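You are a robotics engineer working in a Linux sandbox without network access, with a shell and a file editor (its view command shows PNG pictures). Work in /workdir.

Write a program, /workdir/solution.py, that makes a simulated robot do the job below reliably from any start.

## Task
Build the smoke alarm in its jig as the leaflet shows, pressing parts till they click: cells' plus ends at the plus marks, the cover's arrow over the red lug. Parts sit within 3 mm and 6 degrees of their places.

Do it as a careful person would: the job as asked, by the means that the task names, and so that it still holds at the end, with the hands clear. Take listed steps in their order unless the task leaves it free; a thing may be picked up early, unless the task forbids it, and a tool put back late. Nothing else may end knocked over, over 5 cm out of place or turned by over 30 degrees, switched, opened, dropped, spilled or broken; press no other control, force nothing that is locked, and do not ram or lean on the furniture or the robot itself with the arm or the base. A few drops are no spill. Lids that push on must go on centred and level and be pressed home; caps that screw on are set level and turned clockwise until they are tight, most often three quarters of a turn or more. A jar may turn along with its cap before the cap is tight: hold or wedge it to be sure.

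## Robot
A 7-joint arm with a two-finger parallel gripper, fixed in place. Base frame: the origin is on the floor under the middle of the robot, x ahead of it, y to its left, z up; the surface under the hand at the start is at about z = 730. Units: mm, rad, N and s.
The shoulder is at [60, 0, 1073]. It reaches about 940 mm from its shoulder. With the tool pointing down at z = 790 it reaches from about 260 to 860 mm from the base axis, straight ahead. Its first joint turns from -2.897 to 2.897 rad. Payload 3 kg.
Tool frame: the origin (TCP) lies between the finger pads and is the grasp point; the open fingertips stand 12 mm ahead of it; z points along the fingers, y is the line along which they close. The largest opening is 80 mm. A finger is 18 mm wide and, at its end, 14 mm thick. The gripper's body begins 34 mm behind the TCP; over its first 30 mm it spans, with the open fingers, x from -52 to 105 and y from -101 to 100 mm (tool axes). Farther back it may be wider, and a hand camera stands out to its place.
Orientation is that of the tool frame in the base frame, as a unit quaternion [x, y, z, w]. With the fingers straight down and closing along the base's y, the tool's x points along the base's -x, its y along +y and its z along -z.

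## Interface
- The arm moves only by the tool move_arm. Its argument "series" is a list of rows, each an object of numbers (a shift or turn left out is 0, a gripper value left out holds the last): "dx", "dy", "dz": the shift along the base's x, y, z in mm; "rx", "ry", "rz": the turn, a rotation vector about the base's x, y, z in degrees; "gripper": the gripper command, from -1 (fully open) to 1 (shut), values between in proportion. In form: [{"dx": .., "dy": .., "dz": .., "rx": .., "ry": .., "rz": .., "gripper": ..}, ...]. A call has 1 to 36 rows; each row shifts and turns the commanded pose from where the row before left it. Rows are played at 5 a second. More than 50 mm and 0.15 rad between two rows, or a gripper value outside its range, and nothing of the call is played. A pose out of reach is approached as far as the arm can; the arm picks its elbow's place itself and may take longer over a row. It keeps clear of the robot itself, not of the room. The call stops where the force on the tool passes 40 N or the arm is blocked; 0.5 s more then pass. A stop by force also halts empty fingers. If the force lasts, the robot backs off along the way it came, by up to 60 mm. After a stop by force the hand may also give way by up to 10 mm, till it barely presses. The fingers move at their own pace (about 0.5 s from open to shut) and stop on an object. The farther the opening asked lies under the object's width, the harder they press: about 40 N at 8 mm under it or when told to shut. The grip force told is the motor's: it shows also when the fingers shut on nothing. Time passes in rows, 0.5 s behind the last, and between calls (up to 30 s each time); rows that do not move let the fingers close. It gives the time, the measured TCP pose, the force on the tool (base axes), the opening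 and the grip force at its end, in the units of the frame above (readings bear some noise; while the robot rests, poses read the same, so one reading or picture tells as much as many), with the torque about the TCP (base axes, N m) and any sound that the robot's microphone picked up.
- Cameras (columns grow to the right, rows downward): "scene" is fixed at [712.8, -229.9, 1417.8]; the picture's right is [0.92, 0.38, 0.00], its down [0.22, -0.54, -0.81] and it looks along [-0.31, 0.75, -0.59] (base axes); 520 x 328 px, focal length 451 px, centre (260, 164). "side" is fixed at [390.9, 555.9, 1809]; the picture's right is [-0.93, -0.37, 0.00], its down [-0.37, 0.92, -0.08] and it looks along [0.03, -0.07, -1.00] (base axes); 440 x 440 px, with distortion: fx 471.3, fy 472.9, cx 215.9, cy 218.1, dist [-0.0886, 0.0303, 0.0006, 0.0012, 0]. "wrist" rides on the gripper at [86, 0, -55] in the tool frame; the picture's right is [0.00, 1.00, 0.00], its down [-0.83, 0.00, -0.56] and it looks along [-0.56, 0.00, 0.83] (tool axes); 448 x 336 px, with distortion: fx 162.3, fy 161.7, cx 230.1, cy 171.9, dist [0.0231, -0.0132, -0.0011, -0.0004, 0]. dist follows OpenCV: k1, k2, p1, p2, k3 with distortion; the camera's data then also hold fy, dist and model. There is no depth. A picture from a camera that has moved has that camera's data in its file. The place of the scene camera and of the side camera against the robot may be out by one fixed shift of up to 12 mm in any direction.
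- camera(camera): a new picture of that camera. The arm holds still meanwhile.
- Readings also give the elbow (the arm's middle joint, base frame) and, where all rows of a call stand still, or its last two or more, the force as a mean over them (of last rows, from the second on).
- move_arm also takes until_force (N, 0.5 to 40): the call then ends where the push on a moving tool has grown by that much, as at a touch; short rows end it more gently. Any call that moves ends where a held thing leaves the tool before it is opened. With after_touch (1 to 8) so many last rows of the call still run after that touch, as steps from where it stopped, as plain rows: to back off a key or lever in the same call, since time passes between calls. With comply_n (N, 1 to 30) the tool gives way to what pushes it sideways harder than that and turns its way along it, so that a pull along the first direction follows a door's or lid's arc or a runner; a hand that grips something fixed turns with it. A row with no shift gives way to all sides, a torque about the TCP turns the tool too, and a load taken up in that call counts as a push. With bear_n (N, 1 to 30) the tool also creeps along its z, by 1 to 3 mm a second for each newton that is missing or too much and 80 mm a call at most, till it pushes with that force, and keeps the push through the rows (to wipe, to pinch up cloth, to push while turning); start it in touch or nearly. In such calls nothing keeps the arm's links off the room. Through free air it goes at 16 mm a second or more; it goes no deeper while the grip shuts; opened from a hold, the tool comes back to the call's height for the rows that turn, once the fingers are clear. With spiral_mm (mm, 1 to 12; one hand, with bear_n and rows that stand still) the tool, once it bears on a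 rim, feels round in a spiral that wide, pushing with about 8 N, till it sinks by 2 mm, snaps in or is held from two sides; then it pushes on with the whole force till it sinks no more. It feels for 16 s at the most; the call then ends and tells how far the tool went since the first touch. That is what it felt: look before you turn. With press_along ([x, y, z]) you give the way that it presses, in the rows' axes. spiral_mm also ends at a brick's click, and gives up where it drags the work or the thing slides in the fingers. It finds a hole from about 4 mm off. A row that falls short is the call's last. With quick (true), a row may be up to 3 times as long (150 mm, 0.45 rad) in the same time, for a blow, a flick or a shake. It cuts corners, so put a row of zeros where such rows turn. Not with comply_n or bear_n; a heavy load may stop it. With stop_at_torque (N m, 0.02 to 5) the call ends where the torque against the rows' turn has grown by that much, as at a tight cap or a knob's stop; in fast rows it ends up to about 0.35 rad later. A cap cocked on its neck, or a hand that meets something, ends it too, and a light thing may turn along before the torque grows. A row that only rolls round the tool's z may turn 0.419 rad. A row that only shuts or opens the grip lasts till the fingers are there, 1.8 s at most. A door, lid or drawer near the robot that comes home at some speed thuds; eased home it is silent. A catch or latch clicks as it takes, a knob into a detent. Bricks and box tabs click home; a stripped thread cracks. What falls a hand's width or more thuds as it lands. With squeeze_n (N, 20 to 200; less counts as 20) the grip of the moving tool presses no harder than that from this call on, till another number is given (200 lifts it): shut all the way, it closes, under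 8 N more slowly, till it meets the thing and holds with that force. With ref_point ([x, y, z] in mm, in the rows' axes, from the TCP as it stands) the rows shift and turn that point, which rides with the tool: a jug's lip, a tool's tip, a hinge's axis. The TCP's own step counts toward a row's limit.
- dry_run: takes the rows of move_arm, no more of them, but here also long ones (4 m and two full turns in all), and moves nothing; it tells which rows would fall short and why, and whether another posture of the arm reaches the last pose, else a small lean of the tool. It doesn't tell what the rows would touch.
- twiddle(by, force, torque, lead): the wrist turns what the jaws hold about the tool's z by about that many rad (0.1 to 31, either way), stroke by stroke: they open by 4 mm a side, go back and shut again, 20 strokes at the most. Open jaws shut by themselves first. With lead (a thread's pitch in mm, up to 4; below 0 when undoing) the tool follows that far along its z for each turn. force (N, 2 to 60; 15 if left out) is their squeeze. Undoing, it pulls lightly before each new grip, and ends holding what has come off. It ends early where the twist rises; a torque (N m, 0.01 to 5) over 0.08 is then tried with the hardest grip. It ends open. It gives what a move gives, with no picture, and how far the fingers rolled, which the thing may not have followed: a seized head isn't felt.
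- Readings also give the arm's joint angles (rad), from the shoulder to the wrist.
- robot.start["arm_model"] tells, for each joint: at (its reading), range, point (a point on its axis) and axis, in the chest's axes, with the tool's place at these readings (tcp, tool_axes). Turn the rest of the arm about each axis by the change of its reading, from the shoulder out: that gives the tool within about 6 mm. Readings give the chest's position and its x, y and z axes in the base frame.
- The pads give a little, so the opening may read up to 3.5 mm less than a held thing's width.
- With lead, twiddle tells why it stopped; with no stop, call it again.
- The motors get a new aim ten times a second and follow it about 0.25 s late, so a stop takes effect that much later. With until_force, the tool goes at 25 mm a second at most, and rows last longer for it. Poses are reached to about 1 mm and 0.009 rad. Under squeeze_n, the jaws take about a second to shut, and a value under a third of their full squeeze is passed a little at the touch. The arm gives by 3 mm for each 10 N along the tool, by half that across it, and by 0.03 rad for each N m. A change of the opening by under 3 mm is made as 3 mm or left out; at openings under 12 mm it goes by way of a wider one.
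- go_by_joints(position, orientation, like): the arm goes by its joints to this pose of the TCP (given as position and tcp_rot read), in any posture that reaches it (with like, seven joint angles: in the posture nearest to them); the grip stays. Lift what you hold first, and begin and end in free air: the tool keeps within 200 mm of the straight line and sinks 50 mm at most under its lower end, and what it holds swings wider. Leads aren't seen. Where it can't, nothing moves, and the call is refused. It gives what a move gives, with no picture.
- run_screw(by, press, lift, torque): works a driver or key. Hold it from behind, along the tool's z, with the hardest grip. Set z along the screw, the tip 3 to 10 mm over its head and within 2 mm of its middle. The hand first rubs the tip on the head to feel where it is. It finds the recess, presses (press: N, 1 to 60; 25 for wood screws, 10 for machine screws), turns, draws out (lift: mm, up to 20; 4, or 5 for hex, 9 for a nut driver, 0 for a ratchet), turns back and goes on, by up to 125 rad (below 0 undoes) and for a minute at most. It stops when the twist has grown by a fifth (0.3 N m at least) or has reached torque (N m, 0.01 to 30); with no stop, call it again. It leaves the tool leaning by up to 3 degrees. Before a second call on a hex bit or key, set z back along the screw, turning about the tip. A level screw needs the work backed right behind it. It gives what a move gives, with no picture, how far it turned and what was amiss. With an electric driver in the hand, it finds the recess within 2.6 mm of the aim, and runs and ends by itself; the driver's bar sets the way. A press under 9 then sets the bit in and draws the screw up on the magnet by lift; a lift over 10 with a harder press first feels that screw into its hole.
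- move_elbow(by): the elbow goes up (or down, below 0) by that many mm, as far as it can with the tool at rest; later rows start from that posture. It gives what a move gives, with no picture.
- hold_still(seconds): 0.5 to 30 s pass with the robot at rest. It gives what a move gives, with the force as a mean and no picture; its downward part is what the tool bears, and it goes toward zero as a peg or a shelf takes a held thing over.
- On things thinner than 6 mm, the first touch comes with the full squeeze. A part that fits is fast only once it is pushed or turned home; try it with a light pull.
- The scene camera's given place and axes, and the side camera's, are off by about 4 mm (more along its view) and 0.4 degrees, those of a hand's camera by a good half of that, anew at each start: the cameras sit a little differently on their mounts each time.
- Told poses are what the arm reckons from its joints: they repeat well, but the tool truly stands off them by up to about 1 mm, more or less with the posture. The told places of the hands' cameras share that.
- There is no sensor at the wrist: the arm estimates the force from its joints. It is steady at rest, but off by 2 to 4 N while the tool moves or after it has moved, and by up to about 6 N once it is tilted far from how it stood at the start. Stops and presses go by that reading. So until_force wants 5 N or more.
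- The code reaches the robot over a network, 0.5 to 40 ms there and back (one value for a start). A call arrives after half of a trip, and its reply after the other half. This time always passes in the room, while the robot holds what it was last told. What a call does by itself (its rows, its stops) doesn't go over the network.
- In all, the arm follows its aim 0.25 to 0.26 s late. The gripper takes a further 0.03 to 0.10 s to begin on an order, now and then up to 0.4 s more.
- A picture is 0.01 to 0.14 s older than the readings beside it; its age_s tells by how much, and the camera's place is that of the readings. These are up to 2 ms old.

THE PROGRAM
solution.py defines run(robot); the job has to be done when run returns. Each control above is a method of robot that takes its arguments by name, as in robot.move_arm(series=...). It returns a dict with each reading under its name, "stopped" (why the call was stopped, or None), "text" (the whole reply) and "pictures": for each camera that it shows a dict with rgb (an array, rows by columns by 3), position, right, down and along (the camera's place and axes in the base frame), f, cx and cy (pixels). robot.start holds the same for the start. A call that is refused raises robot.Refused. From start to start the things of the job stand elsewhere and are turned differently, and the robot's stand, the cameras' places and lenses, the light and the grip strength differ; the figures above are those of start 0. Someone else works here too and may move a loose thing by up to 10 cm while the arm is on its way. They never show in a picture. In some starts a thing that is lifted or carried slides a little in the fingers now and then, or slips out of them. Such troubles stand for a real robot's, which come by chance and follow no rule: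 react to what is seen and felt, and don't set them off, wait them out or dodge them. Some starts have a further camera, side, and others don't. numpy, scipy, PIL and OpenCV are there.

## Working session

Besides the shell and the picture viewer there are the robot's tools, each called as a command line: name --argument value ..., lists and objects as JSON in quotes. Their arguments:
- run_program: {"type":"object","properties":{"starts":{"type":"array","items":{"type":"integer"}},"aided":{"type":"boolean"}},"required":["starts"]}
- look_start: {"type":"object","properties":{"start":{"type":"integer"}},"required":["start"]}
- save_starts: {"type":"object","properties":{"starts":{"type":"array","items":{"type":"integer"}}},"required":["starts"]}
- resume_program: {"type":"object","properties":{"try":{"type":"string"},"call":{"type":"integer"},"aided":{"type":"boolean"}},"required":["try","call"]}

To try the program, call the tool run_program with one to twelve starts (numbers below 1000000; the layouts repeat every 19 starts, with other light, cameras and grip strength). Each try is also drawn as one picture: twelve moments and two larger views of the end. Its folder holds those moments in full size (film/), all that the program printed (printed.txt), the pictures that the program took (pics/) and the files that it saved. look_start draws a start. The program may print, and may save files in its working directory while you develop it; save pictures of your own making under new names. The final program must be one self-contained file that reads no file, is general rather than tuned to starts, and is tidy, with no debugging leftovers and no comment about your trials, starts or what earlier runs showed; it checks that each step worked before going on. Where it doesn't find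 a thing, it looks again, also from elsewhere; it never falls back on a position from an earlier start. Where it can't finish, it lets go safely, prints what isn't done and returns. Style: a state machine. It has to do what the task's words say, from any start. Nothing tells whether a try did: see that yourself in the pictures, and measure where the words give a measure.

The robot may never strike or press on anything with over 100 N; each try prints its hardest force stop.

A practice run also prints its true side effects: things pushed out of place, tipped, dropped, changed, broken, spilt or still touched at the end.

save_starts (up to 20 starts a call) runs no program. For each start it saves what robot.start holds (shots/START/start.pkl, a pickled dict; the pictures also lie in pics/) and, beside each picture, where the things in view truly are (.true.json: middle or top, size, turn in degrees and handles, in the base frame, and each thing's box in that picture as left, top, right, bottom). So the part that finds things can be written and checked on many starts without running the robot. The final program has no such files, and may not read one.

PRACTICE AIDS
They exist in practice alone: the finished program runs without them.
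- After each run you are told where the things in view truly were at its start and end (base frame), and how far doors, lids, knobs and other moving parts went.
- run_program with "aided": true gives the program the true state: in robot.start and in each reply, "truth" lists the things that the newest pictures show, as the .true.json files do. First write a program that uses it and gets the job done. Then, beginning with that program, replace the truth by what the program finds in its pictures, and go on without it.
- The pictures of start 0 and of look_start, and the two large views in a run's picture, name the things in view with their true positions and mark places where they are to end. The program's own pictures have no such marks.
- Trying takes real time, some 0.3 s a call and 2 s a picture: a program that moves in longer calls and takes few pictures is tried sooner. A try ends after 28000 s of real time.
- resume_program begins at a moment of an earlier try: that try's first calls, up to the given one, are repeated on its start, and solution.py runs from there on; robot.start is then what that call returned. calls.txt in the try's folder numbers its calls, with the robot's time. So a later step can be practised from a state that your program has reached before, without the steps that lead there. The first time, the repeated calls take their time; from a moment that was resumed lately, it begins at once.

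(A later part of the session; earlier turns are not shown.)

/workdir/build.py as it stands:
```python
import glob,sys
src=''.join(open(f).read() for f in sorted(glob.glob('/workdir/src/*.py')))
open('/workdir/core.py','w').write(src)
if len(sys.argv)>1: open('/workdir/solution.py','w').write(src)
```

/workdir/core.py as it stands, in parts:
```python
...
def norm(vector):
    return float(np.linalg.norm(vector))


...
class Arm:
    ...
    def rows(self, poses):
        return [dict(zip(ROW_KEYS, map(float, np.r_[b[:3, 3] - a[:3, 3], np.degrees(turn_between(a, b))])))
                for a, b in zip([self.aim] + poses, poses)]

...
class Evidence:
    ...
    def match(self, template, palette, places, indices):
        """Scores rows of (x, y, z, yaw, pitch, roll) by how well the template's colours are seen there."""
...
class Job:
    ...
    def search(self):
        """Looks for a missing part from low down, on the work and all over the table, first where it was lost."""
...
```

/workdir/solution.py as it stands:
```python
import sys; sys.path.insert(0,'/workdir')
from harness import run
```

run_program --starts '[97,98,99,100,101,102,103,104,105,106]' --aided true

```text
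start 97: the program ran to its end; ended at 1346 s after 1107 calls; force stops 1, the hardest at 40 N; side effects: none; picture: runs/040_start97/film.png
truly, at the start (base frame, mm): alarm shell middle [284.0, 741.0, 738.0], turned 54.0 degrees; green circuit board middle [192.0, 634.0, 750.0], turned -49.0 degrees; insect screen middle [522.0, 333.0, 743.0], turned 157.0 degrees; black sensor chamber middle [573.0, 463.0, 735.0], turned -144.0 degrees; orange emitter middle [332.0, 607.0, 734.0], turned -154.0 degrees; purple receiver middle [368.0, 406.0, 734.0], turned 158.0 degrees; brass horn middle [194.0, 481.0, 738.0], turned 92.0 degrees; blue radio module middle [415.0, 394.0, 736.0], turned -1.0 degrees; red light pipe middle [267.0, 578.0, 736.0], turned -133.0 degrees; grey chamber lid middle [392.0, 317.0, 736.0], turned 178.0 degrees; purple cell middle [106.0, 621.0, 740.0], turned -37.0 degrees; purple cell middle [261.0, 496.0, 737.0], turned 82.0 degrees; alarm cover middle [668.0, 380.0, 752.0], turned -40.0 degrees; teal test button middle [465.0, 370.0, 736.0], turned 77.0 degrees; yellow dust cap middle [631.0, 215.0, 744.0], turned 122.0 degrees
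truly, at the end (base frame, mm): alarm shell middle [442.0, 526.0, 748.0], turned -45.0 degrees; green circuit board middle [446.0, 529.0, 757.0], turned -45.0 degrees; insect screen middle [446.0, 529.0, 763.0], turned 177.0 degrees; black sensor chamber middle [446.0, 529.0, 755.0], turned -46.0 degrees; orange emitter middle [440.0, 535.0, 761.0], turned 134.0 degrees; purple receiver middle [451.0, 523.0, 761.0], turned -46.0 degrees; brass horn middle [418.0, 562.0, 758.0], turned 62.0 degrees; blue radio module middle [470.0, 489.0, 760.0], turned -45.0 degrees; red light pipe middle [403.0, 543.0, 761.0], turned 51.0 degrees; grey chamber lid middle [446.0, 529.0, 779.0], turned -169.0 degrees; purple cell middle [479.0, 562.0, 750.0], turned -45.0 degrees; purple cell middle [412.0, 496.0, 750.0], turned -45.0 degrees; alarm cover middle [445.0, 529.0, 769.0], turned -45.0 degrees; teal test button middle [464.0, 483.0, 783.0], turned 74.0 degrees; yellow dust cap middle [445.0, 529.0, 791.0], turned 167.0 degrees; leaflet middle [621.0, 706.0, 863.0], turned -45.0 degrees
left 0 jig [445.2 529.6]

start 98: the program ran to its end; ended at 1321 s after 1017 calls; force stops 0; side effects: none; picture: runs/040_start98/film.png
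truly, at the start (base frame, mm): alarm shell middle [433.0, 691.0, 738.0], turned -47.0 degrees; green circuit board middle [346.0, 576.0, 751.0], turned 126.0 degrees; insect screen middle [555.0, 251.0, 743.0], turned -116.0 degrees; black sensor chamber middle [412.0, 499.0, 735.0], turned -96.0 degrees; orange emitter middle [611.0, 154.0, 734.0], turned -164.0 degrees; purple receiver middle [588.0, 188.0, 734.0], turned -65.0 degrees; brass horn middle [441.0, 375.0, 738.0], turned 24.0 degrees; blue radio module middle [600.0, 291.0, 736.0], turned 79.0 degrees; red light pipe middle [452.0, 300.0, 736.0], turned 66.0 degrees; grey chamber lid middle [511.0, 335.0, 736.0], turned 96.0 degrees; purple cell middle [217.0, 615.0, 737.0], turned 136.0 degrees; purple cell middle [289.0, 495.0, 740.0], turned 143.0 degrees; alarm cover middle [724.0, 378.0, 752.0], turned -70.0 degrees; teal test button middle [423.0, 434.0, 736.0], turned -137.0 degrees; yellow dust cap middle [680.0, 194.0, 744.0], turned -51.0 degrees; blue plug middle [758.0, 66.0, 737.0], turned 45.0 degrees
truly, at the end (base frame, mm): alarm shell middle [549.0, 491.0, 748.0], turned -46.0 degrees; green circuit board middle [552.0, 494.0, 757.0], turned -46.0 degrees; insect screen middle [552.0, 493.0, 763.0], turned -75.0 degrees; black sensor chamber middle [552.0, 494.0, 755.0], turned -46.0 degrees; orange emitter middle [547.0, 500.0, 761.0], turned -46.0 degrees; purple receiver middle [558.0, 488.0, 761.0], turned 133.0 degrees; brass horn middle [525.0, 528.0, 758.0], turned 23.0 degrees; blue radio module middle [576.0, 454.0, 760.0], turned 134.0 degrees; red light pipe middle [510.0, 509.0, 761.0], turned 105.0 degrees; grey chamber lid middle [552.0, 493.0, 779.0], turned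 109.0 degrees; purple cell middle [518.0, 461.0, 750.0], turned -46.0 degrees; purple cell middle [586.0, 527.0, 750.0], turned -46.0 degrees; alarm cover middle [552.0, 494.0, 769.0], turned -45.0 degrees; teal test button middle [570.0, 447.0, 783.0], turned -141.0 degrees; yellow dust cap middle [552.0, 494.0, 791.0], turned -23.0 degrees; leaflet middle [727.0, 671.0, 863.0], turned -45.0 degrees
left 0 jig [551.8 494.7]

start 99: the program ran to its end; ended at 1236 s after 1000 calls; force stops 0; side effects: none; picture: runs/040_start99/film.png
truly, at the start (base frame, mm): alarm shell middle [373.0, 741.0, 738.0], turned -38.0 degrees; green circuit board middle [195.0, 614.0, 751.0], turned -38.0 degrees; insect screen middle [368.0, 447.0, 743.0], turned 28.0 degrees; black sensor chamber middle [336.0, 599.0, 735.0], turned -89.0 degrees; orange emitter middle [460.0, 327.0, 734.0], turned 30.0 degrees; purple receiver middle [586.0, 457.0, 734.0], turned -78.0 degrees; brass horn middle [122.0, 583.0, 738.0], turned 166.0 degrees; blue radio module middle [538.0, 285.0, 736.0], turned 117.0 degrees; red light pipe middle [329.0, 526.0, 736.0], turned -152.0 degrees; grey chamber lid middle [506.0, 230.0, 736.0], turned -138.0 degrees; purple cell middle [243.0, 434.0, 737.0], turned -53.0 degrees; purple cell middle [283.0, 478.0, 737.0], turned -126.0 degrees; alarm cover middle [677.0, 340.0, 752.0], turned 43.0 degrees; teal test button middle [621.0, 196.0, 736.0], turned 158.0 degrees; yellow dust cap middle [355.0, 340.0, 744.0], turned 145.0 degrees; leaflet middle [699.0, 624.0, 863.0], turned -46.0 degrees
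truly, at the end (base frame, mm): alarm shell middle [477.0, 490.0, 748.0], turned -45.0 degrees; green circuit board middle [480.0, 494.0, 757.0], turned -47.0 degrees; insect screen middle [480.0, 494.0, 763.0], turned 14.0 degrees; black sensor chamber middle [480.0, 494.0, 755.0], turned -46.0 degrees; orange emitter middle [475.0, 499.0, 761.0], turned 135.0 degrees; purple receiver middle [486.0, 487.0, 761.0], turned -47.0 degrees; brass horn middle [453.0, 527.0, 758.0], turned 124.0 degrees; blue radio module middle [503.0, 453.0, 760.0], turned 134.0 degrees; red light pipe middle [438.0, 508.0, 761.0], turned 7.0 degrees; grey chamber lid middle [480.0, 494.0, 779.0], turned -129.0 degrees; purple cell middle [447.0, 461.0, 750.0], turned -45.0 degrees; purple cell middle [514.0, 527.0, 750.0], turned -45.0 degrees; alarm cover middle [480.0, 494.0, 769.0], turned -45.0 degrees; teal test button middle [498.0, 447.0, 783.0], turned -175.0 degrees; yellow dust cap middle [480.0, 494.0, 791.0], turned 138.0 degrees; leaflet middle [699.0, 624.0, 863.0], turned -46.0 degrees
left 0 jig [480.5 494.9]

start 100: the program ran to its end; ended at 1262 s after 1000 calls; force stops 0; side effects: none; picture: runs/040_start100/film.png
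truly, at the start (base frame, mm): alarm shell middle [320.0, 691.0, 738.0], turned 27.0 degrees; green circuit board middle [467.0, 608.0, 745.0], turned -167.0 degrees; insect screen middle [483.0, 342.0, 743.0], turned 93.0 degrees; black sensor chamber middle [361.0, 377.0, 735.0], turned -24.0 degrees; orange emitter middle [307.0, 485.0, 734.0], turned -44.0 degrees; purple receiver middle [643.0, 180.0, 734.0], turned 29.0 degrees; brass horn middle [346.0, 527.0, 738.0], turned 25.0 degrees; blue radio module middle [161.0, 621.0, 736.0], turned 167.0 degrees; red light pipe middle [613.0, 238.0, 736.0], turned -90.0 degrees; grey chamber lid middle [544.0, 290.0, 736.0], turned -163.0 degrees; purple cell middle [126.0, 567.0, 737.0], turned 106.0 degrees; purple cell middle [197.0, 524.0, 743.0], turned 45.0 degrees; alarm cover middle [667.0, 359.0, 752.0], turned -128.0 degrees; teal test button middle [378.0, 300.0, 736.0], turned 109.0 degrees; yellow dust cap middle [564.0, 100.0, 744.0], turned 84.0 degrees
truly, at the end (base frame, mm): alarm shell middle [476.0, 491.0, 748.0], turned -45.0 degrees; green circuit board middle [480.0, 495.0, 757.0], turned -45.0 degrees; insect screen middle [480.0, 495.0, 763.0], turned 112.0 degrees; black sensor chamber middle [480.0, 495.0, 755.0], turned -44.0 degrees; orange emitter middle [474.0, 501.0, 761.0], turned 136.0 degrees; purple receiver middle [485.0, 490.0, 761.0], turned -44.0 degrees; brass horn middle [452.0, 528.0, 758.0], turned 7.0 degrees; blue radio module middle [504.0, 456.0, 760.0], turned 136.0 degrees; red light pipe middle [437.0, 509.0, 761.0], turned 160.0 degrees; grey chamber lid middle [480.0, 495.0, 779.0], turned -153.0 degrees; purple cell middle [513.0, 528.0, 750.0], turned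 -44.0 degrees; purple cell middle [447.0, 461.0, 750.0], turned -45.0 degrees; alarm cover middle [480.0, 495.0, 769.0], turned -43.0 degrees; teal test button middle [499.0, 448.0, 783.0], turned 108.0 degrees; yellow dust cap middle [480.0, 495.0, 791.0], turned 119.0 degrees; leaflet middle [657.0, 671.0, 863.0], turned -45.0 degrees
left 0 jig [479.7 494.9]

start 101: the program ran to its end; ended at 1064 s after 843 calls; force stops 0; side effects: none; picture: runs/040_start101/film.png
truly, at the start (base frame, mm): alarm shell middle [590.0, 278.0, 738.0], turned -85.0 degrees; green circuit board middle [446.0, 120.0, 739.0], turned 12.0 degrees; insect screen middle [646.0, 130.0, 743.0], turned -18.0 degrees; black sensor chamber middle [399.0, 199.0, 735.0], turned 178.0 degrees; orange emitter middle [434.0, 20.0, 734.0], turned 110.0 degrees; purple receiver middle [356.0, -153.0, 734.0], turned -97.0 degrees; brass horn middle [343.0, 122.0, 738.0], turned -16.0 degrees; blue radio module middle [655.0, -54.0, 736.0], turned 13.0 degrees; red light pipe middle [463.0, -91.0, 736.0], turned -108.0 degrees; grey chamber lid middle [373.0, -22.0, 736.0], turned 65.0 degrees; purple cell middle [371.0, 336.0, 737.0], turned 80.0 degrees; purple cell middle [445.0, 250.0, 740.0], turned -89.0 degrees; alarm cover middle [539.0, -233.0, 752.0], turned 33.0 degrees; teal test button middle [504.0, -105.0, 736.0], turned -160.0 degrees; yellow dust cap middle [376.0, -330.0, 744.0], turned -172.0 degrees; leaflet middle [789.0, 10.0, 863.0], turned -90.0 degrees
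truly, at the end (base frame, mm): alarm shell middle [534.0, 10.0, 748.0], turned -90.0 degrees; green circuit board middle [539.0, 10.0, 757.0], turned -90.0 degrees; insect screen middle [538.0, 10.0, 763.0], turned 12.0 degrees; black sensor chamber middle [539.0, 10.0, 755.0], turned -90.0 degrees; orange emitter middle [539.0, 18.0, 761.0], turned -90.0 degrees; brass horn middle [543.0, 53.0, 758.0], turned -32.0 degrees; blue radio module middle [527.0, -35.0, 760.0], turned 90.0 degrees; grey chamber lid middle [538.0, 10.0, 779.0], turned 61.0 degrees; purple cell middle [492.0, 10.0, 750.0], turned -90.0 degrees; purple cell middle [586.0, 9.0, 750.0], turned -90.0 degrees; alarm cover middle [539.0, 10.0, 769.0], turned -90.0 degrees; teal test button middle [519.0, -36.0, 783.0], turned -146.0 degrees; yellow dust cap middle [539.0, 10.0, 791.0], turned -128.0 degrees; leaflet middle [789.0, 10.0, 863.0], turned -90.0 degrees
left 0 jig [539.3   9.9]

start 102: the program ran to its end; ended at 881 s after 607 calls; force stops 0; side effects: sa emitter on the floor; orange lead a was pushed out of place; picture: runs/040_start102/film.png
truly, at the start (base frame, mm): alarm shell middle [375.0, 735.0, 738.0], turned -45.0 degrees; green circuit board middle [388.0, 530.0, 739.0], turned -66.0 degrees; insect screen middle [617.0, 181.0, 743.0], turned 64.0 degrees; black sensor chamber middle [403.0, 380.0, 735.0], turned -135.0 degrees; orange emitter middle [466.0, 641.0, 734.0], turned 175.0 degrees; purple receiver middle [521.0, 351.0, 734.0], turned -64.0 degrees; brass horn middle [202.0, 623.0, 739.0], turned -145.0 degrees; blue radio module middle [491.0, 685.0, 736.0], turned -96.0 degrees; red light pipe middle [321.0, 644.0, 736.0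], turned -103.0 degrees; grey chamber lid middle [649.0, 526.0, 736.0], turned -72.0 degrees; purple cell middle [275.0, 589.0, 737.0], turned 138.0 degrees; purple cell middle [263.0, 504.0, 737.0], turned -63.0 degrees; alarm cover middle [675.0, 356.0, 752.0], turned -54.0 degrees; teal test button middle [552.0, 253.0, 736.0], turned -122.0 degrees; yellow dust cap middle [798.0, 230.0, 744.0], turned -70.0 degrees
truly, at the end (base frame, mm): alarm shell middle [512.0, 528.0, 748.0], turned -44.0 degrees; green circuit board middle [516.0, 532.0, 757.0], turned -44.0 degrees; insect screen middle [617.0, 181.0, 743.0], turned 64.0 degrees; black sensor chamber middle [516.0, 532.0, 755.0], turned -44.0 degrees; orange emitter middle [66.0, 730.0, 4.0], turned -85.0 degrees; purple receiver middle [521.0, 351.0, 734.0], turned -64.0 degrees; brass horn middle [202.0, 623.0, 739.0], turned -145.0 degrees; blue radio module middle [491.0, 685.0, 736.0], turned -96.0 degrees; red light pipe middle [321.0, 644.0, 736.0], turned -103.0 degrees; grey chamber lid middle [649.0, 526.0, 736.0], turned -72.0 degrees; purple cell middle [275.0, 589.0, 737.0], turned 138.0 degrees; purple cell middle [263.0, 504.0, 737.0], turned -63.0 degrees; alarm cover middle [675.0, 356.0, 752.0], turned -54.0 degrees; teal test button middle [552.0, 253.0, 736.0], turned -122.0 degrees; yellow dust cap middle [798.0, 230.0, 744.0], turned -70.0 degrees; orange plug middle [513.0, 533.0, 766.0], turned -164.0 degrees
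left 12 jig [516.7 530.4]

start 103: the program ran to its end; ended at 1158 s after 913 calls; force stops 0; side effects: none; picture: runs/040_start103/film.png
truly, at the start (base frame, mm): alarm shell middle [341.0, 554.0, 738.0], turned -47.0 degrees; green circuit board middle [309.0, 324.0, 745.0], turned -13.0 degrees; insect screen middle [448.0, 58.0, 743.0], turned 78.0 degrees; black sensor chamber middle [343.0, 363.0, 735.0], turned -93.0 degrees; orange emitter middle [372.0, 262.0, 734.0], turned -46.0 degrees; purple receiver middle [464.0, 184.0, 734.0], turned -59.0 degrees; brass horn middle [512.0, 165.0, 738.0], turned 16.0 degrees; blue radio module middle [406.0, 217.0, 736.0], turned -92.0 degrees; red light pipe middle [429.0, 492.0, 736.0], turned -22.0 degrees; grey chamber lid middle [548.0, 91.0, 736.0], turned 10.0 degrees; purple cell middle [167.0, 524.0, 737.0], turned 2.0 degrees; purple cell middle [275.0, 500.0, 737.0], turned 98.0 degrees; alarm cover middle [689.0, 216.0, 752.0], turned -45.0 degrees; teal test button middle [450.0, 242.0, 736.0], turned -180.0 degrees; yellow dust cap middle [661.0, 36.0, 744.0], turned -81.0 degrees
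truly, at the end (base frame, mm): alarm shell middle [477.0, 351.0, 748.0], turned -45.0 degrees; green circuit board middle [481.0, 355.0, 757.0], turned -45.0 degrees; insect screen middle [480.0, 354.0, 763.0], turned 135.0 degrees; black sensor chamber middle [481.0, 355.0, 755.0], turned -45.0 degrees; orange emitter middle [475.0, 360.0, 761.0], turned -45.0 degrees; purple receiver middle [486.0, 349.0, 761.0], turned 136.0 degrees; brass horn middle [453.0, 388.0, 758.0], turned 42.0 degrees; blue radio module middle [505.0, 315.0, 760.0], turned -45.0 degrees; red light pipe middle [438.0, 369.0, 761.0], turned 81.0 degrees; grey chamber lid middle [480.0, 354.0, 779.0], turned 39.0 degrees; purple cell middle [513.0, 388.0, 750.0], turned -45.0 degrees; purple cell middle [447.0, 321.0, 750.0], turned -45.0 degrees; alarm cover middle [480.0, 354.0, 769.0], turned -44.0 degrees; teal test button middle [500.0, 308.0, 783.0], turned -161.0 degrees; yellow dust cap middle [480.0, 354.0, 791.0], turned -37.0 degrees; leaflet middle [640.0, 536.0, 863.0], turned -47.0 degrees
left 0 jig [480.6 354. ]

start 104: the program ran to its end; ended at 1155 s after 916 calls; force stops 1, the hardest at 55 N; side effects: none; picture: runs/040_start104/film.png
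truly, at the start (base frame, mm): alarm shell middle [178.0, 675.0, 738.0], turned 119.0 degrees; green circuit board middle [26.0, 581.0, 739.0], turned -130.0 degrees; insect screen middle [492.0, 135.0, 743.0], turned -149.0 degrees; black sensor chamber middle [225.0, 464.0, 735.0], turned 59.0 degrees; orange emitter middle [239.0, 524.0, 734.0], turned 89.0 degrees; purple receiver middle [259.0, 408.0, 734.0], turned 53.0 degrees; brass horn middle [364.0, 263.0, 738.0], turned -167.0 degrees; blue radio module middle [332.0, 606.0, 736.0], turned -134.0 degrees; red light pipe middle [386.0, 315.0, 736.0], turned 40.0 degrees; grey chamber lid middle [629.0, 205.0, 736.0], turned -111.0 degrees; purple cell middle [57.0, 523.0, 743.0], turned 45.0 degrees; purple cell middle [280.0, 583.0, 737.0], turned -96.0 degrees; alarm cover middle [539.0, 302.0, 752.0], turned 135.0 degrees; teal test button middle [243.0, 362.0, 736.0], turned -104.0 degrees; yellow dust cap middle [407.0, 169.0, 744.0], turned -43.0 degrees
truly, at the end (base frame, mm): alarm shell middle [371.0, 456.0, 748.0], turned -45.0 degrees; green circuit board middle [374.0, 460.0, 757.0], turned -45.0 degrees; insect screen middle [374.0, 461.0, 763.0], turned -101.0 degrees; black sensor chamber middle [374.0, 460.0, 755.0], turned -44.0 degrees; orange emitter middle [369.0, 466.0, 761.0], turned -44.0 degrees; purple receiver middle [380.0, 455.0, 761.0], turned -44.0 degrees; brass horn middle [347.0, 493.0, 758.0], turned -168.0 degrees; blue radio module middle [399.0, 421.0, 760.0], turned -45.0 degrees; red light pipe middle [332.0, 474.0, 761.0], turned -138.0 degrees; grey chamber lid middle [374.0, 461.0, 779.0], turned -62.0 degrees; purple cell middle [341.0, 426.0, 750.0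], turned -44.0 degrees; purple cell middle [408.0, 493.0, 750.0], turned -45.0 degrees; alarm cover middle [374.0, 459.0, 769.0], turned -45.0 degrees; teal test button middle [393.0, 413.0, 783.0], turned -120.0 degrees; yellow dust cap middle [374.0, 459.0, 791.0], turned -11.0 degrees; leaflet middle [528.0, 625.0, 863.0], turned -47.0 degrees
left 0 jig [375.6 459.3]

start 105: the program ran to its end; ended at 1135 s after 893 calls; force stops 0; side effects: none; picture: runs/040_start105/film.png
truly, at the start (base frame, mm): alarm shell middle [315.0, 628.0, 738.0], turned -132.0 degrees; green circuit board middle [202.0, 562.0, 750.0], turned -45.0 degrees; insect screen middle [428.0, 314.0, 743.0], turned -137.0 degrees; black sensor chamber middle [69.0, 564.0, 735.0], turned 71.0 degrees; orange emitter middle [454.0, 224.0, 734.0], turned -3.0 degrees; purple receiver middle [332.0, 354.0, 734.0], turned 161.0 degrees; brass horn middle [124.0, 614.0, 738.0], turned -94.0 degrees; blue radio module middle [277.0, 377.0, 736.0], turned 93.0 degrees; red light pipe middle [191.0, 470.0, 736.0], turned 104.0 degrees; grey chamber lid middle [371.0, 268.0, 736.0], turned 74.0 degrees; purple cell middle [138.0, 528.0, 745.0], turned 12.0 degrees; purple cell middle [271.0, 445.0, 737.0], turned -106.0 degrees; alarm cover middle [594.0, 320.0, 752.0], turned -47.0 degrees; teal test button middle [494.0, 139.0, 736.0], turned -102.0 degrees; yellow dust cap middle [588.0, 108.0, 744.0], turned -83.0 degrees
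truly, at the end (base frame, mm): alarm shell middle [441.0, 455.0, 748.0], turned -44.0 degrees; green circuit board middle [445.0, 460.0, 757.0], turned -44.0 degrees; insect screen middle [444.0, 460.0, 763.0], turned -121.0 degrees; black sensor chamber middle [445.0, 460.0, 755.0], turned -44.0 degrees; orange emitter middle [439.0, 465.0, 761.0], turned 136.0 degrees; purple receiver middle [450.0, 454.0, 761.0], turned 136.0 degrees; brass horn middle [417.0, 493.0, 758.0], turned -129.0 degrees; blue radio module middle [469.0, 420.0, 760.0], turned -44.0 degrees; red light pipe middle [402.0, 473.0, 761.0], turned 144.0 degrees; grey chamber lid middle [444.0, 460.0, 779.0], turned 86.0 degrees; purple cell middle [477.0, 492.0, 750.0], turned -44.0 degrees; purple cell middle [412.0, 425.0, 750.0], turned -45.0 degrees; alarm cover middle [445.0, 459.0, 769.0], turned -44.0 degrees; teal test button middle [464.0, 413.0, 783.0], turned -72.0 degrees; yellow dust cap middle [445.0, 459.0, 791.0], turned -53.0 degrees; leaflet middle [629.0, 624.0, 863.0], turned -47.0 degrees
left 0 jig [444.2 460.3]

start 106: the program ran to its end; ended at 1137 s after 906 calls; force stops 2, the hardest at 40 N; side effects: none; picture: runs/040_start106/film.png
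truly, at the start (base frame, mm): alarm shell middle [310.0, 713.0, 738.0], turned -42.0 degrees; green circuit board middle [226.0, 513.0, 747.0], turned 50.0 degrees; insect screen middle [639.0, 182.0, 743.0], turned -163.0 degrees; black sensor chamber middle [181.0, 654.0, 735.0], turned -41.0 degrees; orange emitter middle [617.0, 296.0, 734.0], turned -108.0 degrees; purple receiver middle [532.0, 600.0, 734.0], turned 160.0 degrees; brass horn middle [395.0, 620.0, 738.0], turned -159.0 degrees; blue radio module middle [321.0, 484.0, 736.0], turned 58.0 degrees; red light pipe middle [292.0, 437.0, 736.0], turned 101.0 degrees; grey chamber lid middle [502.0, 324.0, 736.0], turned 62.0 degrees; purple cell middle [137.0, 609.0, 737.0], turned 18.0 degrees; purple cell middle [168.0, 562.0, 744.0], turned -130.0 degrees; alarm cover middle [710.0, 351.0, 752.0], turned -43.0 degrees; teal test button middle [424.0, 295.0, 736.0], turned 107.0 degrees; yellow dust cap middle [625.0, 458.0, 744.0], turned 170.0 degrees
truly, at the end (base frame, mm): alarm shell middle [477.0, 491.0, 748.0], turned -45.0 degrees; green circuit board middle [481.0, 494.0, 757.0], turned -44.0 degrees; insect screen middle [481.0, 494.0, 763.0], turned -118.0 degrees; black sensor chamber middle [481.0, 494.0, 755.0], turned -44.0 degrees; orange emitter middle [475.0, 500.0, 761.0], turned -44.0 degrees; purple receiver middle [486.0, 488.0, 761.0], turned -44.0 degrees; brass horn middle [453.0, 527.0, 758.0], turned -176.0 degrees; blue radio module middle [505.0, 455.0, 760.0], turned -44.0 degrees; red light pipe middle [438.0, 507.0, 761.0], turned 14.0 degrees; grey chamber lid middle [481.0, 494.0, 779.0], turned 66.0 degrees; purple cell middle [514.0, 528.0, 750.0],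 turned -45.0 degrees; purple cell middle [447.0, 461.0, 750.0], turned -45.0 degrees; alarm cover middle [480.0, 494.0, 769.0], turned -43.0 degrees; teal test button middle [500.0, 448.0, 783.0], turned 109.0 degrees; yellow dust cap middle [480.0, 494.0, 791.0], turned -179.0 degrees; leaflet middle [657.0, 671.0, 863.0], turned -45.0 degrees
left 0 jig [480.5 495.3]
```

```bash
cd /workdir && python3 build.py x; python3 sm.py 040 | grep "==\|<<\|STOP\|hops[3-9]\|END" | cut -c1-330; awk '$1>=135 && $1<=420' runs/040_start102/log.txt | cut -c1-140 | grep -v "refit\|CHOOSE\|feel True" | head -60
```

```text
== 040_start100
   emitter 314 park@185 park@214 STOP@215 stopped in row 14: the held thing left the tool; the commanded <<emitter: it slipped out of the fingers>> recover@215 search@218 park@243 park@270
== 040_start101
== 040_start102
   shell 98 survey@19 <<shell: it has moved>> recover@49 survey@52
   END park@190 park@217 STOP@218 stopped in row 16: the held thing left the tool; the commanded <<emitter: it slipped out of the fingers>> recover@218 search@221 park@243 park@266 STOP@267 stopped in row 5: the held thing left the tool; the commanded <<emitter: it slipped out of the fingers>> recover@267 heard thud, search@270 
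== 040_start103
   pipe 490 <<pipe: it has moved>> recover@370 survey@373 park@409 park@432
== 040_start104
   pipe 401 park@352 STOP@394 stopped in row 3: F passed its limit
== 040_start105
== 040_start106
   pipe 432 park@361 STOP@413 stopped in row 3: F passed its limit
== 040_start97
   receiver 394 park@262 <<receiver: it has moved>> recover@283 survey@286 park@320 park@347
   pipe 486 park@415 STOP@461 stopped in row 2: F passed its limit
   screen 816 <<screen: it does not go into its seat>> hops22 recover@736 park@737 hops3
== 040_start98
   cover 919 STOP@868 stopped in row 4: the held thing left the tool; the commanded <<cover: it slipped out of the fingers>> recover@868 search@871 hand@899 0.87 [0.0, -0.1, 2.6, 0.1, -0.2, 2.7]
   cap 1016 hops3
== 040_start99
   emitter 276 <<emitter: it has moved>> recover@168 survey@171 park@206 park@233
   cover 919 STOP@845 stopped in row 4: the held thing left the tool; the commanded <<cover: it slipped out of the fingers>> recover@845 search@848 press@899
136    [403.40 380.18 729.80 | -135.7 0.0 0.0] 0.79 truth d[-0.4 -0.2  0.6] yaw -135.0 tilt 0 z[730.0, 740.0]
136    lean None w 39.3
136 PICK chamber t210 p46 q3 -0.0
144    moved False 0.73 truth d[-0.4 -0.2  0.6] yaw -135.0 tilt 0 z[730.0, 740.0]
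145    feel False z 743.9 dz -23.3 F [-0. -1. -1.]
150    hand 0.67 [-0.1  0.2 -0.2] [ 0.2 -0.3  0.1] w 37.8 [0.67] truth d[-0.2 -0.3  0.4] yaw -135.0 tilt 0 z[730.0, 741.0]
151 INSERT chamber t225 p48 q3 0.1
153    hand 0.64 [0. 0. 0.] [0. 0. 0.] w 37.8 [0.64 0.64] truth d[ 0.5 -0.4  0.8] yaw -44.0 tilt 0 z[768.0, 778.0]
165     heard snap F [-3.3, -3.7, 15.8]
166    pushed 21 dz 0.2
169 VERIFY chamber t246 p49 q3 0.4
174    verify chamber 0.76 [-0.18 0.01 -0.05 | 0.2 0.5 0.2] truth d[-0.4 -0.5  0.9] yaw -44.0 tilt 0 z[750.0, 760.0]
174 >> chamber: seated
174 LOCATE emitter t252 p51 q3 0.0
178    [456.79 641.69 733.77 | -4.9 90.0 0.0] 0.84 truth d[-0.   0.1  0.2] yaw 175.0 tilt 90 z[730.0, 738.0]
178    lean 0 w 18.5
178 PICK emitter t258 p53 q3 0.4
183    moved False 0.79 truth d[-0.   0.1  0.2] yaw 175.0 tilt 90 z[730.0, 738.0]
184    feel False z 742.5 dz -20.9 F [-1.  0.  1.]
189    hand 0.91 [-0.2  0.1 -0.3] [ 0.1 -0.1 -0. ] w 18.2 [0.91] truth d[ 0.1 -0.1 -0.1] yaw -46.0 tilt 90 z[730.0, 738.0]
190 PARK emitter t271 p55 q3 0.1
192    hand 0.95 [0. 0. 0.] [0. 0. 0.] w 18.2 [0.94 0.95] truth d[-0.9  0.6 -0.4] yaw -31.0 tilt 90 z[757.0, 765.0]
193    feel False z 745.5 dz -17.9 F [-2. -1.  0.]
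197 LOCATE emitter t282 p56 q3 -0.2
202    [417.61 638.86 733.77 | -105.1 90.0 0.0] 0.84 truth d[-0.2 -0.9  0.2] yaw 75.0 tilt 90 z[730.0, 738.0]
202    lean 50.0 w 11.6
202 PICK emitter t288 p58 q3 0.1
210    moved False 0.68 truth d[-0.2 -0.9  0.2] yaw 75.0 tilt 90 z[730.0, 738.0]
211    feel False z 745.9 dz -17.5 F [-1. -0.  0.]
216    hand 0.86 [-0.1  0.8 -0.3] [0.  0.  0.1] w 10.9 [0.86] truth d[-0.4 -0.1 -0.1] yaw -123.0 tilt 90 z[730.0, 738.0]
217 PARK emitter t303 p60 q3 0.3
218     STOP stopped in row 16: the held thing left the tool; the commanded pose is now the measured one [0.3, 0.6, -1.0] w 0.0
218 >> emitter: it slipped out of the fingers
218 RECOVER emitter t307 p60 q3 0.3
221 SEARCH emitter t310 p60 q3 0.3
228 LOCATE emitter t322 p63 q3 -0.2
233    [334.94 591.82 735.60 | -79.9 0.0 90.0] 0.83 truth d[ 0.2 -0.2  0.4] yaw -80.0 tilt 90 z[730.0, 742.0]
233    lean 30 w 7.9
233 PICK emitter t335 p65 q3 0.6
238    moved False 0.95 truth d[ 0.2 -0.2  0.4] yaw -80.0 tilt 90 z[730.0, 742.0]
239    feel False z 751.1 dz -12.3 F [ 2. -2.  4.]
242    hand 0.91 [-0.3 -0.7 -0.7] [-0.  -0.4 -0. ] w 7.0 [0.91] truth d[-0.1 -0.8 -0.1] yaw -80.0 tilt 90 z[730.0, 742.0]
243 PARK emitter t352 p67 q3 -0.0
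245    hand 1.00 [0. 0. 0.] [0. 0. 0.] w 7.0 [0.99 1.  ] truth d[ 0.1 -1.1 -0.2] yaw -88.0 tilt 90 z[758.0, 770.0]
246    feel False z 754.1 dz -9.3 F [-1.  1.  1.]
250 LOCATE emitter t363 p68 q3 -0.0
255    [310.31 461.81 735.60 | -88.3 -0.0 90.0] 0.91 truth d[-0.1 -0.5  0.4] yaw -88.0 tilt 90 z[730.0, 742.0]
255    lean -33.0 w 7.9
255 PICK emitter t370 p70 q3 0.0
261    moved False 0.94 truth d[-0.1 -0.5  0.4] yaw -88.0 tilt 90 z[730.0, 742.0]
262    feel False z 745.9 dz -17.5 F [ 0. -0.  1.]
265    hand 0.64 [-0.2  0.  -0.4] [-0.  -0.1  0. ] w 7.0 [0.64] truth d[ 0.4 -0.5  0.3] yaw -88.0 tilt 90 z[730.0, 742.0]
266 PARK emitter t384 p72 q3 -0.1
267     STOP stopped in row 5: the held thing left the tool; the commanded pose is now the measured one [-0.1, -0.9, 1.3] w 0.0
267 >> emitter: it slipped out of the fingers
267 RECOVER emitter t385 p72 q3 -0.1
268     heard thud, thud, thud F [0.4, -1.1, 1.0]
270 SEARCH emitter t388 p72 q3 -0.0
331 >> emitter: it is nowhere to be seen
331 RECOVER emitter t498 p102 q3 0.3
```

```bash
cd /workdir && awk '$1>=331' runs/040_start102/log.txt | cut -c1-140 | grep -v "refit\|CHOOSE\|feel \|not done" | head -40; awk '$1>=575 && $1<=816' runs/040_start97/log.txt | cut -c1-125 | grep -v "CHOOSE" | awk '/feel True/{printf "%s ",$7; next}{print}' | head -32
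```

```text
331 >> emitter: it is nowhere to be seen
331 RECOVER emitter t498 p102 q3 0.3
334 SURVEY emitter t501 p102 q3 0.3
350    emitter 0.43 missing []
350 LOCATE emitter t519 p110 q3 0.3
355    [858.63 120.49 735.43 | 43.2 83.7 -91.7] 0.55 truth d[-786.1  603.  -731.4] yaw -85.0 tilt 90 z[0.0, 8.0]
355    lean 0 w 18.5
355 PICK emitter t545 p112 q3 -0.2
356     STOP out of reach, approached as far as the arm can [-1.5, 0.3, -1.1] w 26.0
356 >> emitter: the arm stopped: out of reach, approached as far as the arm can
356 RECOVER emitter t547 p112 q3 -0.2
359 SURVEY emitter t550 p112 q3 -0.2
375    emitter 0.56 missing []
375 LOCATE emitter t570 p120 q3 0.7
379    [858.05 120.32 733.77 | 135.6 90.0 0.0] 0.57 truth d[-785.4  603.2 -729.8] yaw -85.0 tilt 90 z[0.0, 8.0]
379    lean 0 w 18.5
379 PICK emitter t587 p122 q3 0.7
387 >> emitter: the fingers met something on the way down
387 RECOVER emitter t600 p122 q3 0.2
390 SURVEY emitter t603 p122 q3 0.3
406    emitter 0.33 missing []
406 LOCATE emitter t624 p130 q3 0.6
410    [857.53 120.16 733.77 | 136.5 90.0 0.0] 0.57 truth d[-784.8  603.5 -729.8] yaw -85.0 tilt 90 z[0.0, 8.0]
410    lean -25 w 20.2
410 PICK emitter t642 p132 q3 0.6
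414 >> emitter: the fingers met something on the way down
414 RECOVER emitter t652 p132 q3 0.5
417 SURVEY emitter t655 p132 q3 0.5
433    emitter 0.44 missing []
433 LOCATE emitter t676 p140 q3 0.6
438    [859.73 119.25 737.36 | 42.2 76.9 -93.4] 0.58 truth d[-787.1  604.3 -733.2] yaw -85.0 tilt 90 z[0.0, 8.0]
438    lean -25 w 21.7
438 PICK emitter t700 p142 q3 -0.1
451    hand 0.25 [0.  0.6 0. ] [0. 0. 0.] w 4.8 [0.25] truth d[-786.6  604.  -733.2] yaw -85.0 tilt 90 z[0.0, 8.0]
452 PARK emitter t718 p143 q3 0.5
454    hand 0.35 [0. 0. 0.] [0. 0. 0.] w 4.8 [0.08 0.21 0.2  0.35] truth d[-640.8  538.  -758.7] yaw -85.0 tilt 90 z[0.0, 8.0]
459 LOCATE emitter t731 p144 q3 0.7
464    [715.65 186.92 729.80 | 152.3 0.0 0.0] 0.53 truth d[-649.6  543.1 -735. ] yaw -85.0 tilt 90 z[0.0, 8.0]
464    lean None w 11.6
464 PICK emitter t738 p146 q3 0.1
1.1 581     heard snap F [-3.7, -5.3, 16.1]
582    pushed 21 dz -0.1
585 VERIFY horn t755 p123 q3 0.0
590    refit shell 0.90 [0.23 -1.68 0.00 | -0.1 0.0 0.0] 
590    refit board 0.72 [-0.31 -0.70 0.00 | 0.1 0.0 0.0] 
590    refit chamber 0.66 [0.18 0.14 0.00 | 0.2 0.0 -0.0] 
590    verify horn 0.91 [0.24 0.16 -0.54 | 15.0 -0.7 -0.4] truth d[-0.1  0.7  0.9] yaw 62.0 tilt 0 z[750.0, 766.0]
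590 >> horn: seated
590 LOCATE screen t761 p125 q3 -0.4
594    [521.70 331.91 729.90 | 6.7 0.0 0.0] 0.75 truth d[ 0.3  1.1 -0.1] yaw 157.0 tilt 0 z[730.0, 757.0]
594    lean None w 44.6
594 PICK screen t768 p127 q3 -0.1
602    moved False 0.81 truth d[ 0.3  1.1 -0.1] yaw 157.0 tilt 0 z[730.0, 757.0]
603    feel False z 754.9 dz -13.7 F [-0. -1.  1.]
608    hand 0.54 [-0.2 -0.3 -0.4] [ 0.3 -0.8  0. ] w 42.5 [0.54] truth d[0.1 0.1 0.4] yaw 157.0 tilt 0 z[730.0, 757.0]
609 INSERT screen t782 p129 q3 -0.0
611    hand 0.55 [0. 0. 0.] [0. 0. 0.] w 42.5 [0.46 0.55] truth d[-0.2  0.9 -0.2] yaw -180.0 tilt 1 z[770.0, 798.0]
11.1 11.3 11.3 11.0 11.0 11.3 11.4 11.0 11.1 11.2 11.1 11.2 11.2 11.1 11.1 11.0 10.8 10.9 10.8 11.0 11.1 11.3 11.0 736 >> screen: it does not go into its seat
736 RECOVER screen t905 p130 q3 0.1
737 PARK screen t907 p130 q3 0.1
739    hand 0.49 [0. 0. 0.] [0. 0. 0.] w 42.5 [0.43 0.49] truth d[-0.2  0.3 -0.5] yaw 174.0 tilt 1 z[758.0, 785.0]
740    feel False z 757.9 dz -16.4 F [ 1. -1.  0.]
-19.2 744 LOCATE screen t915 p131 q3 0.1
749    refit shell 0.92 [-0.39 0.64 0.00 | -0.0 0.0 0.0] 
749    refit board 0.73 [-0.56 0.33 0.00 | 0.1 0.0 0.0] 
749    refit chamber 0.62 [-0.02 0.07 0.00 | 0.1 0.0 -0.0] 
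753    [370.90 429.43 729.90 | 26.5 -0.0 0.0] 0.77 truth d[ 0.1  0.6 -0.2] yaw 174.0 tilt 0 z[730.0, 757.0]
753    lean None w 44.6
753 PICK screen t928 p135 q3 0.1
761    moved False 0.81 truth d[ 0.1  0.6 -0.2] yaw 174.0 tilt 0 z[730.0, 757.0]
762    feel False z 755.6 dz -18.7 F [-1. -3.  1.]
767    hand 0.51 [-0.4  0.3 -0.2] [-0.  -0.5 -0. ] w 42.8 [0.51] truth d[0.4 0.3 0.6] yaw 174.0 tilt 0 z[730.0, 757.0]
```

```bash
cd /workdir && python3 - <<'E'
import glob,re,collections
import numpy as np
sc=collections.defaultdict(list); rows=[]
for D in sorted(glob.glob('runs/03[0569]_*')+glob.glob('runs/040_*')):
    L=open(D+'/log.txt').read().split('\n'); lidw=None; tr=[]
    for i,l in enumerate(L[:-1]):
        m=re.match(r'(\d+) LOCATE (.*) t\d+',l)
        if m:
            for k in range(1,6):
                m2=i+k<len(L) and re.match(r'(\d+)    \[(.*)\] (\d\.\d+) truth d\[(.*)\] yaw',L[i+k])
                if m2:
                    if np.linalg.norm([float(x) for x in m2[4].split()][:2])<5: sc[m[2].split()[-1]].append(float(m2[3]))
                    break
                if i+k>=len(L) or 'refit' not in L[i+k]: break
        if re.match(r'\d+ INSERT (screen|lid)',l) and 'hand' in L[i+1]:
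            w=float(re.search(r' w (\S+)',L[i+1])[1]); n=0; k=i+2; dz=[]
            while 'feel' in L[k] or 'heard' in L[k]:
                if 'feel' in L[k]: dz.append(float(re.search(r'dz (\S+)',L[k])[1]))
                k+=1
            tr.append('%s w%.1f n%d dz%.1f'%(l.split()[2][0],w,len(dz),dz[-1] if dz else 99))
    rows.append(D[-7:].replace('tart','')+' '+' | '.join(tr))
for k,v in sc.items(): print(k,len(v),np.sort(v)[:5])
print('\n'.join(rows))
E
```

```text
board 46 [0.65 0.65 0.66 0.66 0.67]
chamber 48 [0.53 0.72 0.75 0.76 0.76]
emitter 125 [0.77 0.78 0.78 0.78 0.79]
receiver 118 [0.73 0.76 0.76 0.76 0.77]
pipe 101 [0.81 0.82 0.84 0.84 0.85]
radio 133 [0.56 0.57 0.58 0.59 0.59]
horn 40 [0.75 0.77 0.82 0.83 0.84]
screen 42 [0.67 0.68 0.69 0.7  0.7 ]
lid 43 [0.94 0.94 0.94 0.94 0.95]
cell 85 [0.61 0.63 0.64 0.65 0.65]
cover 41 [0.73 0.73 0.74 0.75 0.75]
button 39 [0.88 0.89 0.91 0.91 0.92]
cap 43 [0.66 0.71 0.92 0.94 0.94]
shell 29 [0.89 0.89 0.89 0.9  0.9 ]
s51 s w43.2 n3 dz-0.1 | l w42.5 n1 dz1.4
s52 
s53 s w43.1 n3 dz-0.4 | l w42.7 n1 dz1.2
s54 s w43.5 n1 dz0.0 | l w42.3 n1 dz1.4
s55 s w43.6 n1 dz0.6 | l w42.7 n1 dz1.3
s56 s w43.8 n1 dz0.0 | l w42.9 n1 dz1.2
s57 s w43.5 n1 dz0.5 | l w42.7 n1 dz1.1
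s58 s w43.6 n3 dz0.5 | l w42.7 n1 dz1.8
s59 s w42.6 n3 dz0.6 | l w42.6 n1 dz1.5
s60 s w43.0 n2 dz0.6 | l w42.8 n1 dz1.5
s61 s w43.3 n1 dz0.2 | l w42.3 n1 dz1.2
s62 s w43.7 n25 dz10.4 | s w43.3 n2 dz-0.4 | l w42.5 n1 dz1.4
s63 s w43.3 n1 dz0.5 | l w42.6 n1 dz0.9
s64 s w43.5 n1 dz1.1 | l w42.7 n1 dz1.6
s65 s w43.7 n1 dz1.5 | l w42.6 n1 dz1.4
s66 s w43.8 n1 dz0.9 | l w42.9 n1 dz1.5
s67 
s68 s w42.6 n4 dz0.7 | l w42.9 n1 dz1.7
s69 s w42.8 n25 dz10.5 | s w42.8 n4 dz0.7 | l w42.8 n1 dz1.4
s71 s w43.7 n1 dz0.2 | l w42.7 n1 dz1.5
s70 s w43.2 n1 dz0.2 | l w42.4 n1 dz1.5
s72 s w43.5 n1 dz-0.7 | l w41.9 n1 dz1.4
s73 s w43.5 n1 dz0.3 | l w43.2 n1 dz1.5
s74 s w43.5 n1 dz0.5 | l w42.9 n1 dz1.5
s75 s w43.7 n1 dz-0.2 | l w42.5 n1 dz1.7
s76 s w43.6 n1 dz-0.1 | l w42.6 n1 dz1.5
s77 s w42.9 n3 dz0.2 | l w42.6 n1 dz1.4
s81 s w43.3 n1 dz0.4 | l w42.8 n1 dz1.1
s83 s w43.3 n1 dz0.4 | l w42.1 n1 dz1.9
s86 s w43.4 n1 dz-0.1 | l w42.7 n1 dz1.4
s87 s w42.9 n1 dz-0.1 | l w42.5 n1 dz1.9
s90 s w43.5 n1 dz0.7 | l w42.8 n1 dz1.4
100 s w43.5 n2 dz-0.2 | l w42.8 n1 dz1.3
101 s w42.8 n1 dz0.3 | l w42.4 n1 dz1.6
102 
103 s w43.7 n1 dz1.0 | l w42.7 n1 dz1.6
104 s w43.6 n1 dz-0.0 | l w42.8 n1 dz1.0
105 s w42.6 n1 dz0.4 | l w42.9 n1 dz1.6
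106 s w42.6 n3 dz-0.7 | l w42.8 n1 dz1.3
s97 s w42.5 n23 dz11.0 | s w42.8 n4 dz-0.5 | l w42.5 n1 dz1.3
s98 s w43.7 n1 dz0.6 | l w42.7 n1 dz1.3
s99 s w43.4 n3 dz0.7 | l w42.8 n1 dz2.0
```

```bash
cd /workdir && python3 - <<'E'
import glob,re
for D in sorted(glob.glob('runs/03[0569]_*')+glob.glob('runs/040_*')):
    L=open(D+'/log.txt').read().split('\n'); s=None; st=''
    for l in L:
        w=l.split()
        if len(w)>2 and w[1].isupper() and w[1]!='STOP': st=w[1]; name=w[2]
        m=re.match(r'(\d+)    \[(.*)\] (\d\.\d+) truth d\[(.*)\] yaw',l)
        if m: s=float(m[3]); d=m[4]
        m=re.match(r'(\d+)    hand (\S+)',l)
        if m and st=='PICK' and (float(m[2])<0.42 or s<0.6 and float(m[2])<0.6): print(D[5:],m[1],name,'score',s,'clear',m[2],'d',d)
E
grep -l thud runs/0[34]*/log.txt
```

```text
030_start52 689 radio score 0.59 clear 0.08 d  2.9 -2.  -3.8
030_start53 170 chamber score 0.6 clear 0.21 d 276.  -39.8  25.3
030_start53 206 chamber score 0.63 clear 0.16 d 298.7 -64.1  25.3
030_start56 605 screen score 0.78 clear 0.40 d  0.3 -0.7 -0.2
030_start58 208 emitter score 0.84 clear 0.00 d -0.7  0.8 -0.2
035_start59 264 receiver score 0.82 clear 0.00 d  0.4 -0.1 -0.7
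035_start60 449 pipe score 0.94 clear 0.00 d -0.  -0.4  0.3
035_start60 554 radio score 0.85 clear 0.34 d  0.9 -0.4 -0.5
035_start60 669 screen score 0.76 clear 0.41 d  0.3 -0.5 -0.4
035_start64 464 radio score 0.86 clear 0.41 d  1.7  0.6 -0.2
035_start68 353 receiver score 0.84 clear 0.38 d  0.2  0.6 -0.2
035_start69 215 emitter score 0.78 clear 0.41 d  0.4 -0.2 -0.6
036_start70 691 first score 0.74 clear 0.04 d -0.   0.7 -0.7
036_start72 614 screen score 0.73 clear 0.37 d -0.2  0.6  0.1
036_start75 624 screen score 0.81 clear 0.39 d  0.4 -0.6 -0.4
036_start77 210 emitter score 0.84 clear 0.00 d -1.1  0.3  0. 
036_start77 619 screen score 0.72 clear 0.41 d -1.1 -0.6 -0.2
036_start83 557 horn score 0.75 clear 0.40 d  0.3 -0.8 -0.3
036_start83 589 screen score 0.71 clear 0.41 d -1.2 -0.6 -1.5
039_start87 220 chamber score 0.6 clear 0.11 d 47.7 95.3  2.7
039_start87 337 chamber score 0.6 clear 0.10 d 58.5 80.4  2.7
039_start87 453 chamber score 0.57 clear 0.06 d 58.6 80.8  2.7
039_start87 553 chamber score 0.53 clear 0.50 d  1.4 -1.5  2.7
039_start87 1127 screen score 0.68 clear 0.39 d  0.3  0.2 -0.9
040_start102 451 emitter score 0.58 clear 0.25 d -787.1  604.3 -733.2
040_start102 473 emitter score 0.53 clear 0.17 d -649.6  543.1 -735. 
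040_start104 564 screen score 0.71 clear 0.40 d -0.5  1.2 -0.3
040_start106 294 receiver score 0.79 clear 0.41 d  0.8 -0.3 -0.4
040_start106 591 screen score 0.76 clear 0.39 d  0.7 -0.  -0.6
040_start98 436 pipe score 0.88 clear 0.00 d -1.2  0.2  0.1
040_start98 537 radio score 0.84 clear 0.16 d  0.5  1.  -0.7
runs/040_start102/log.txt
```

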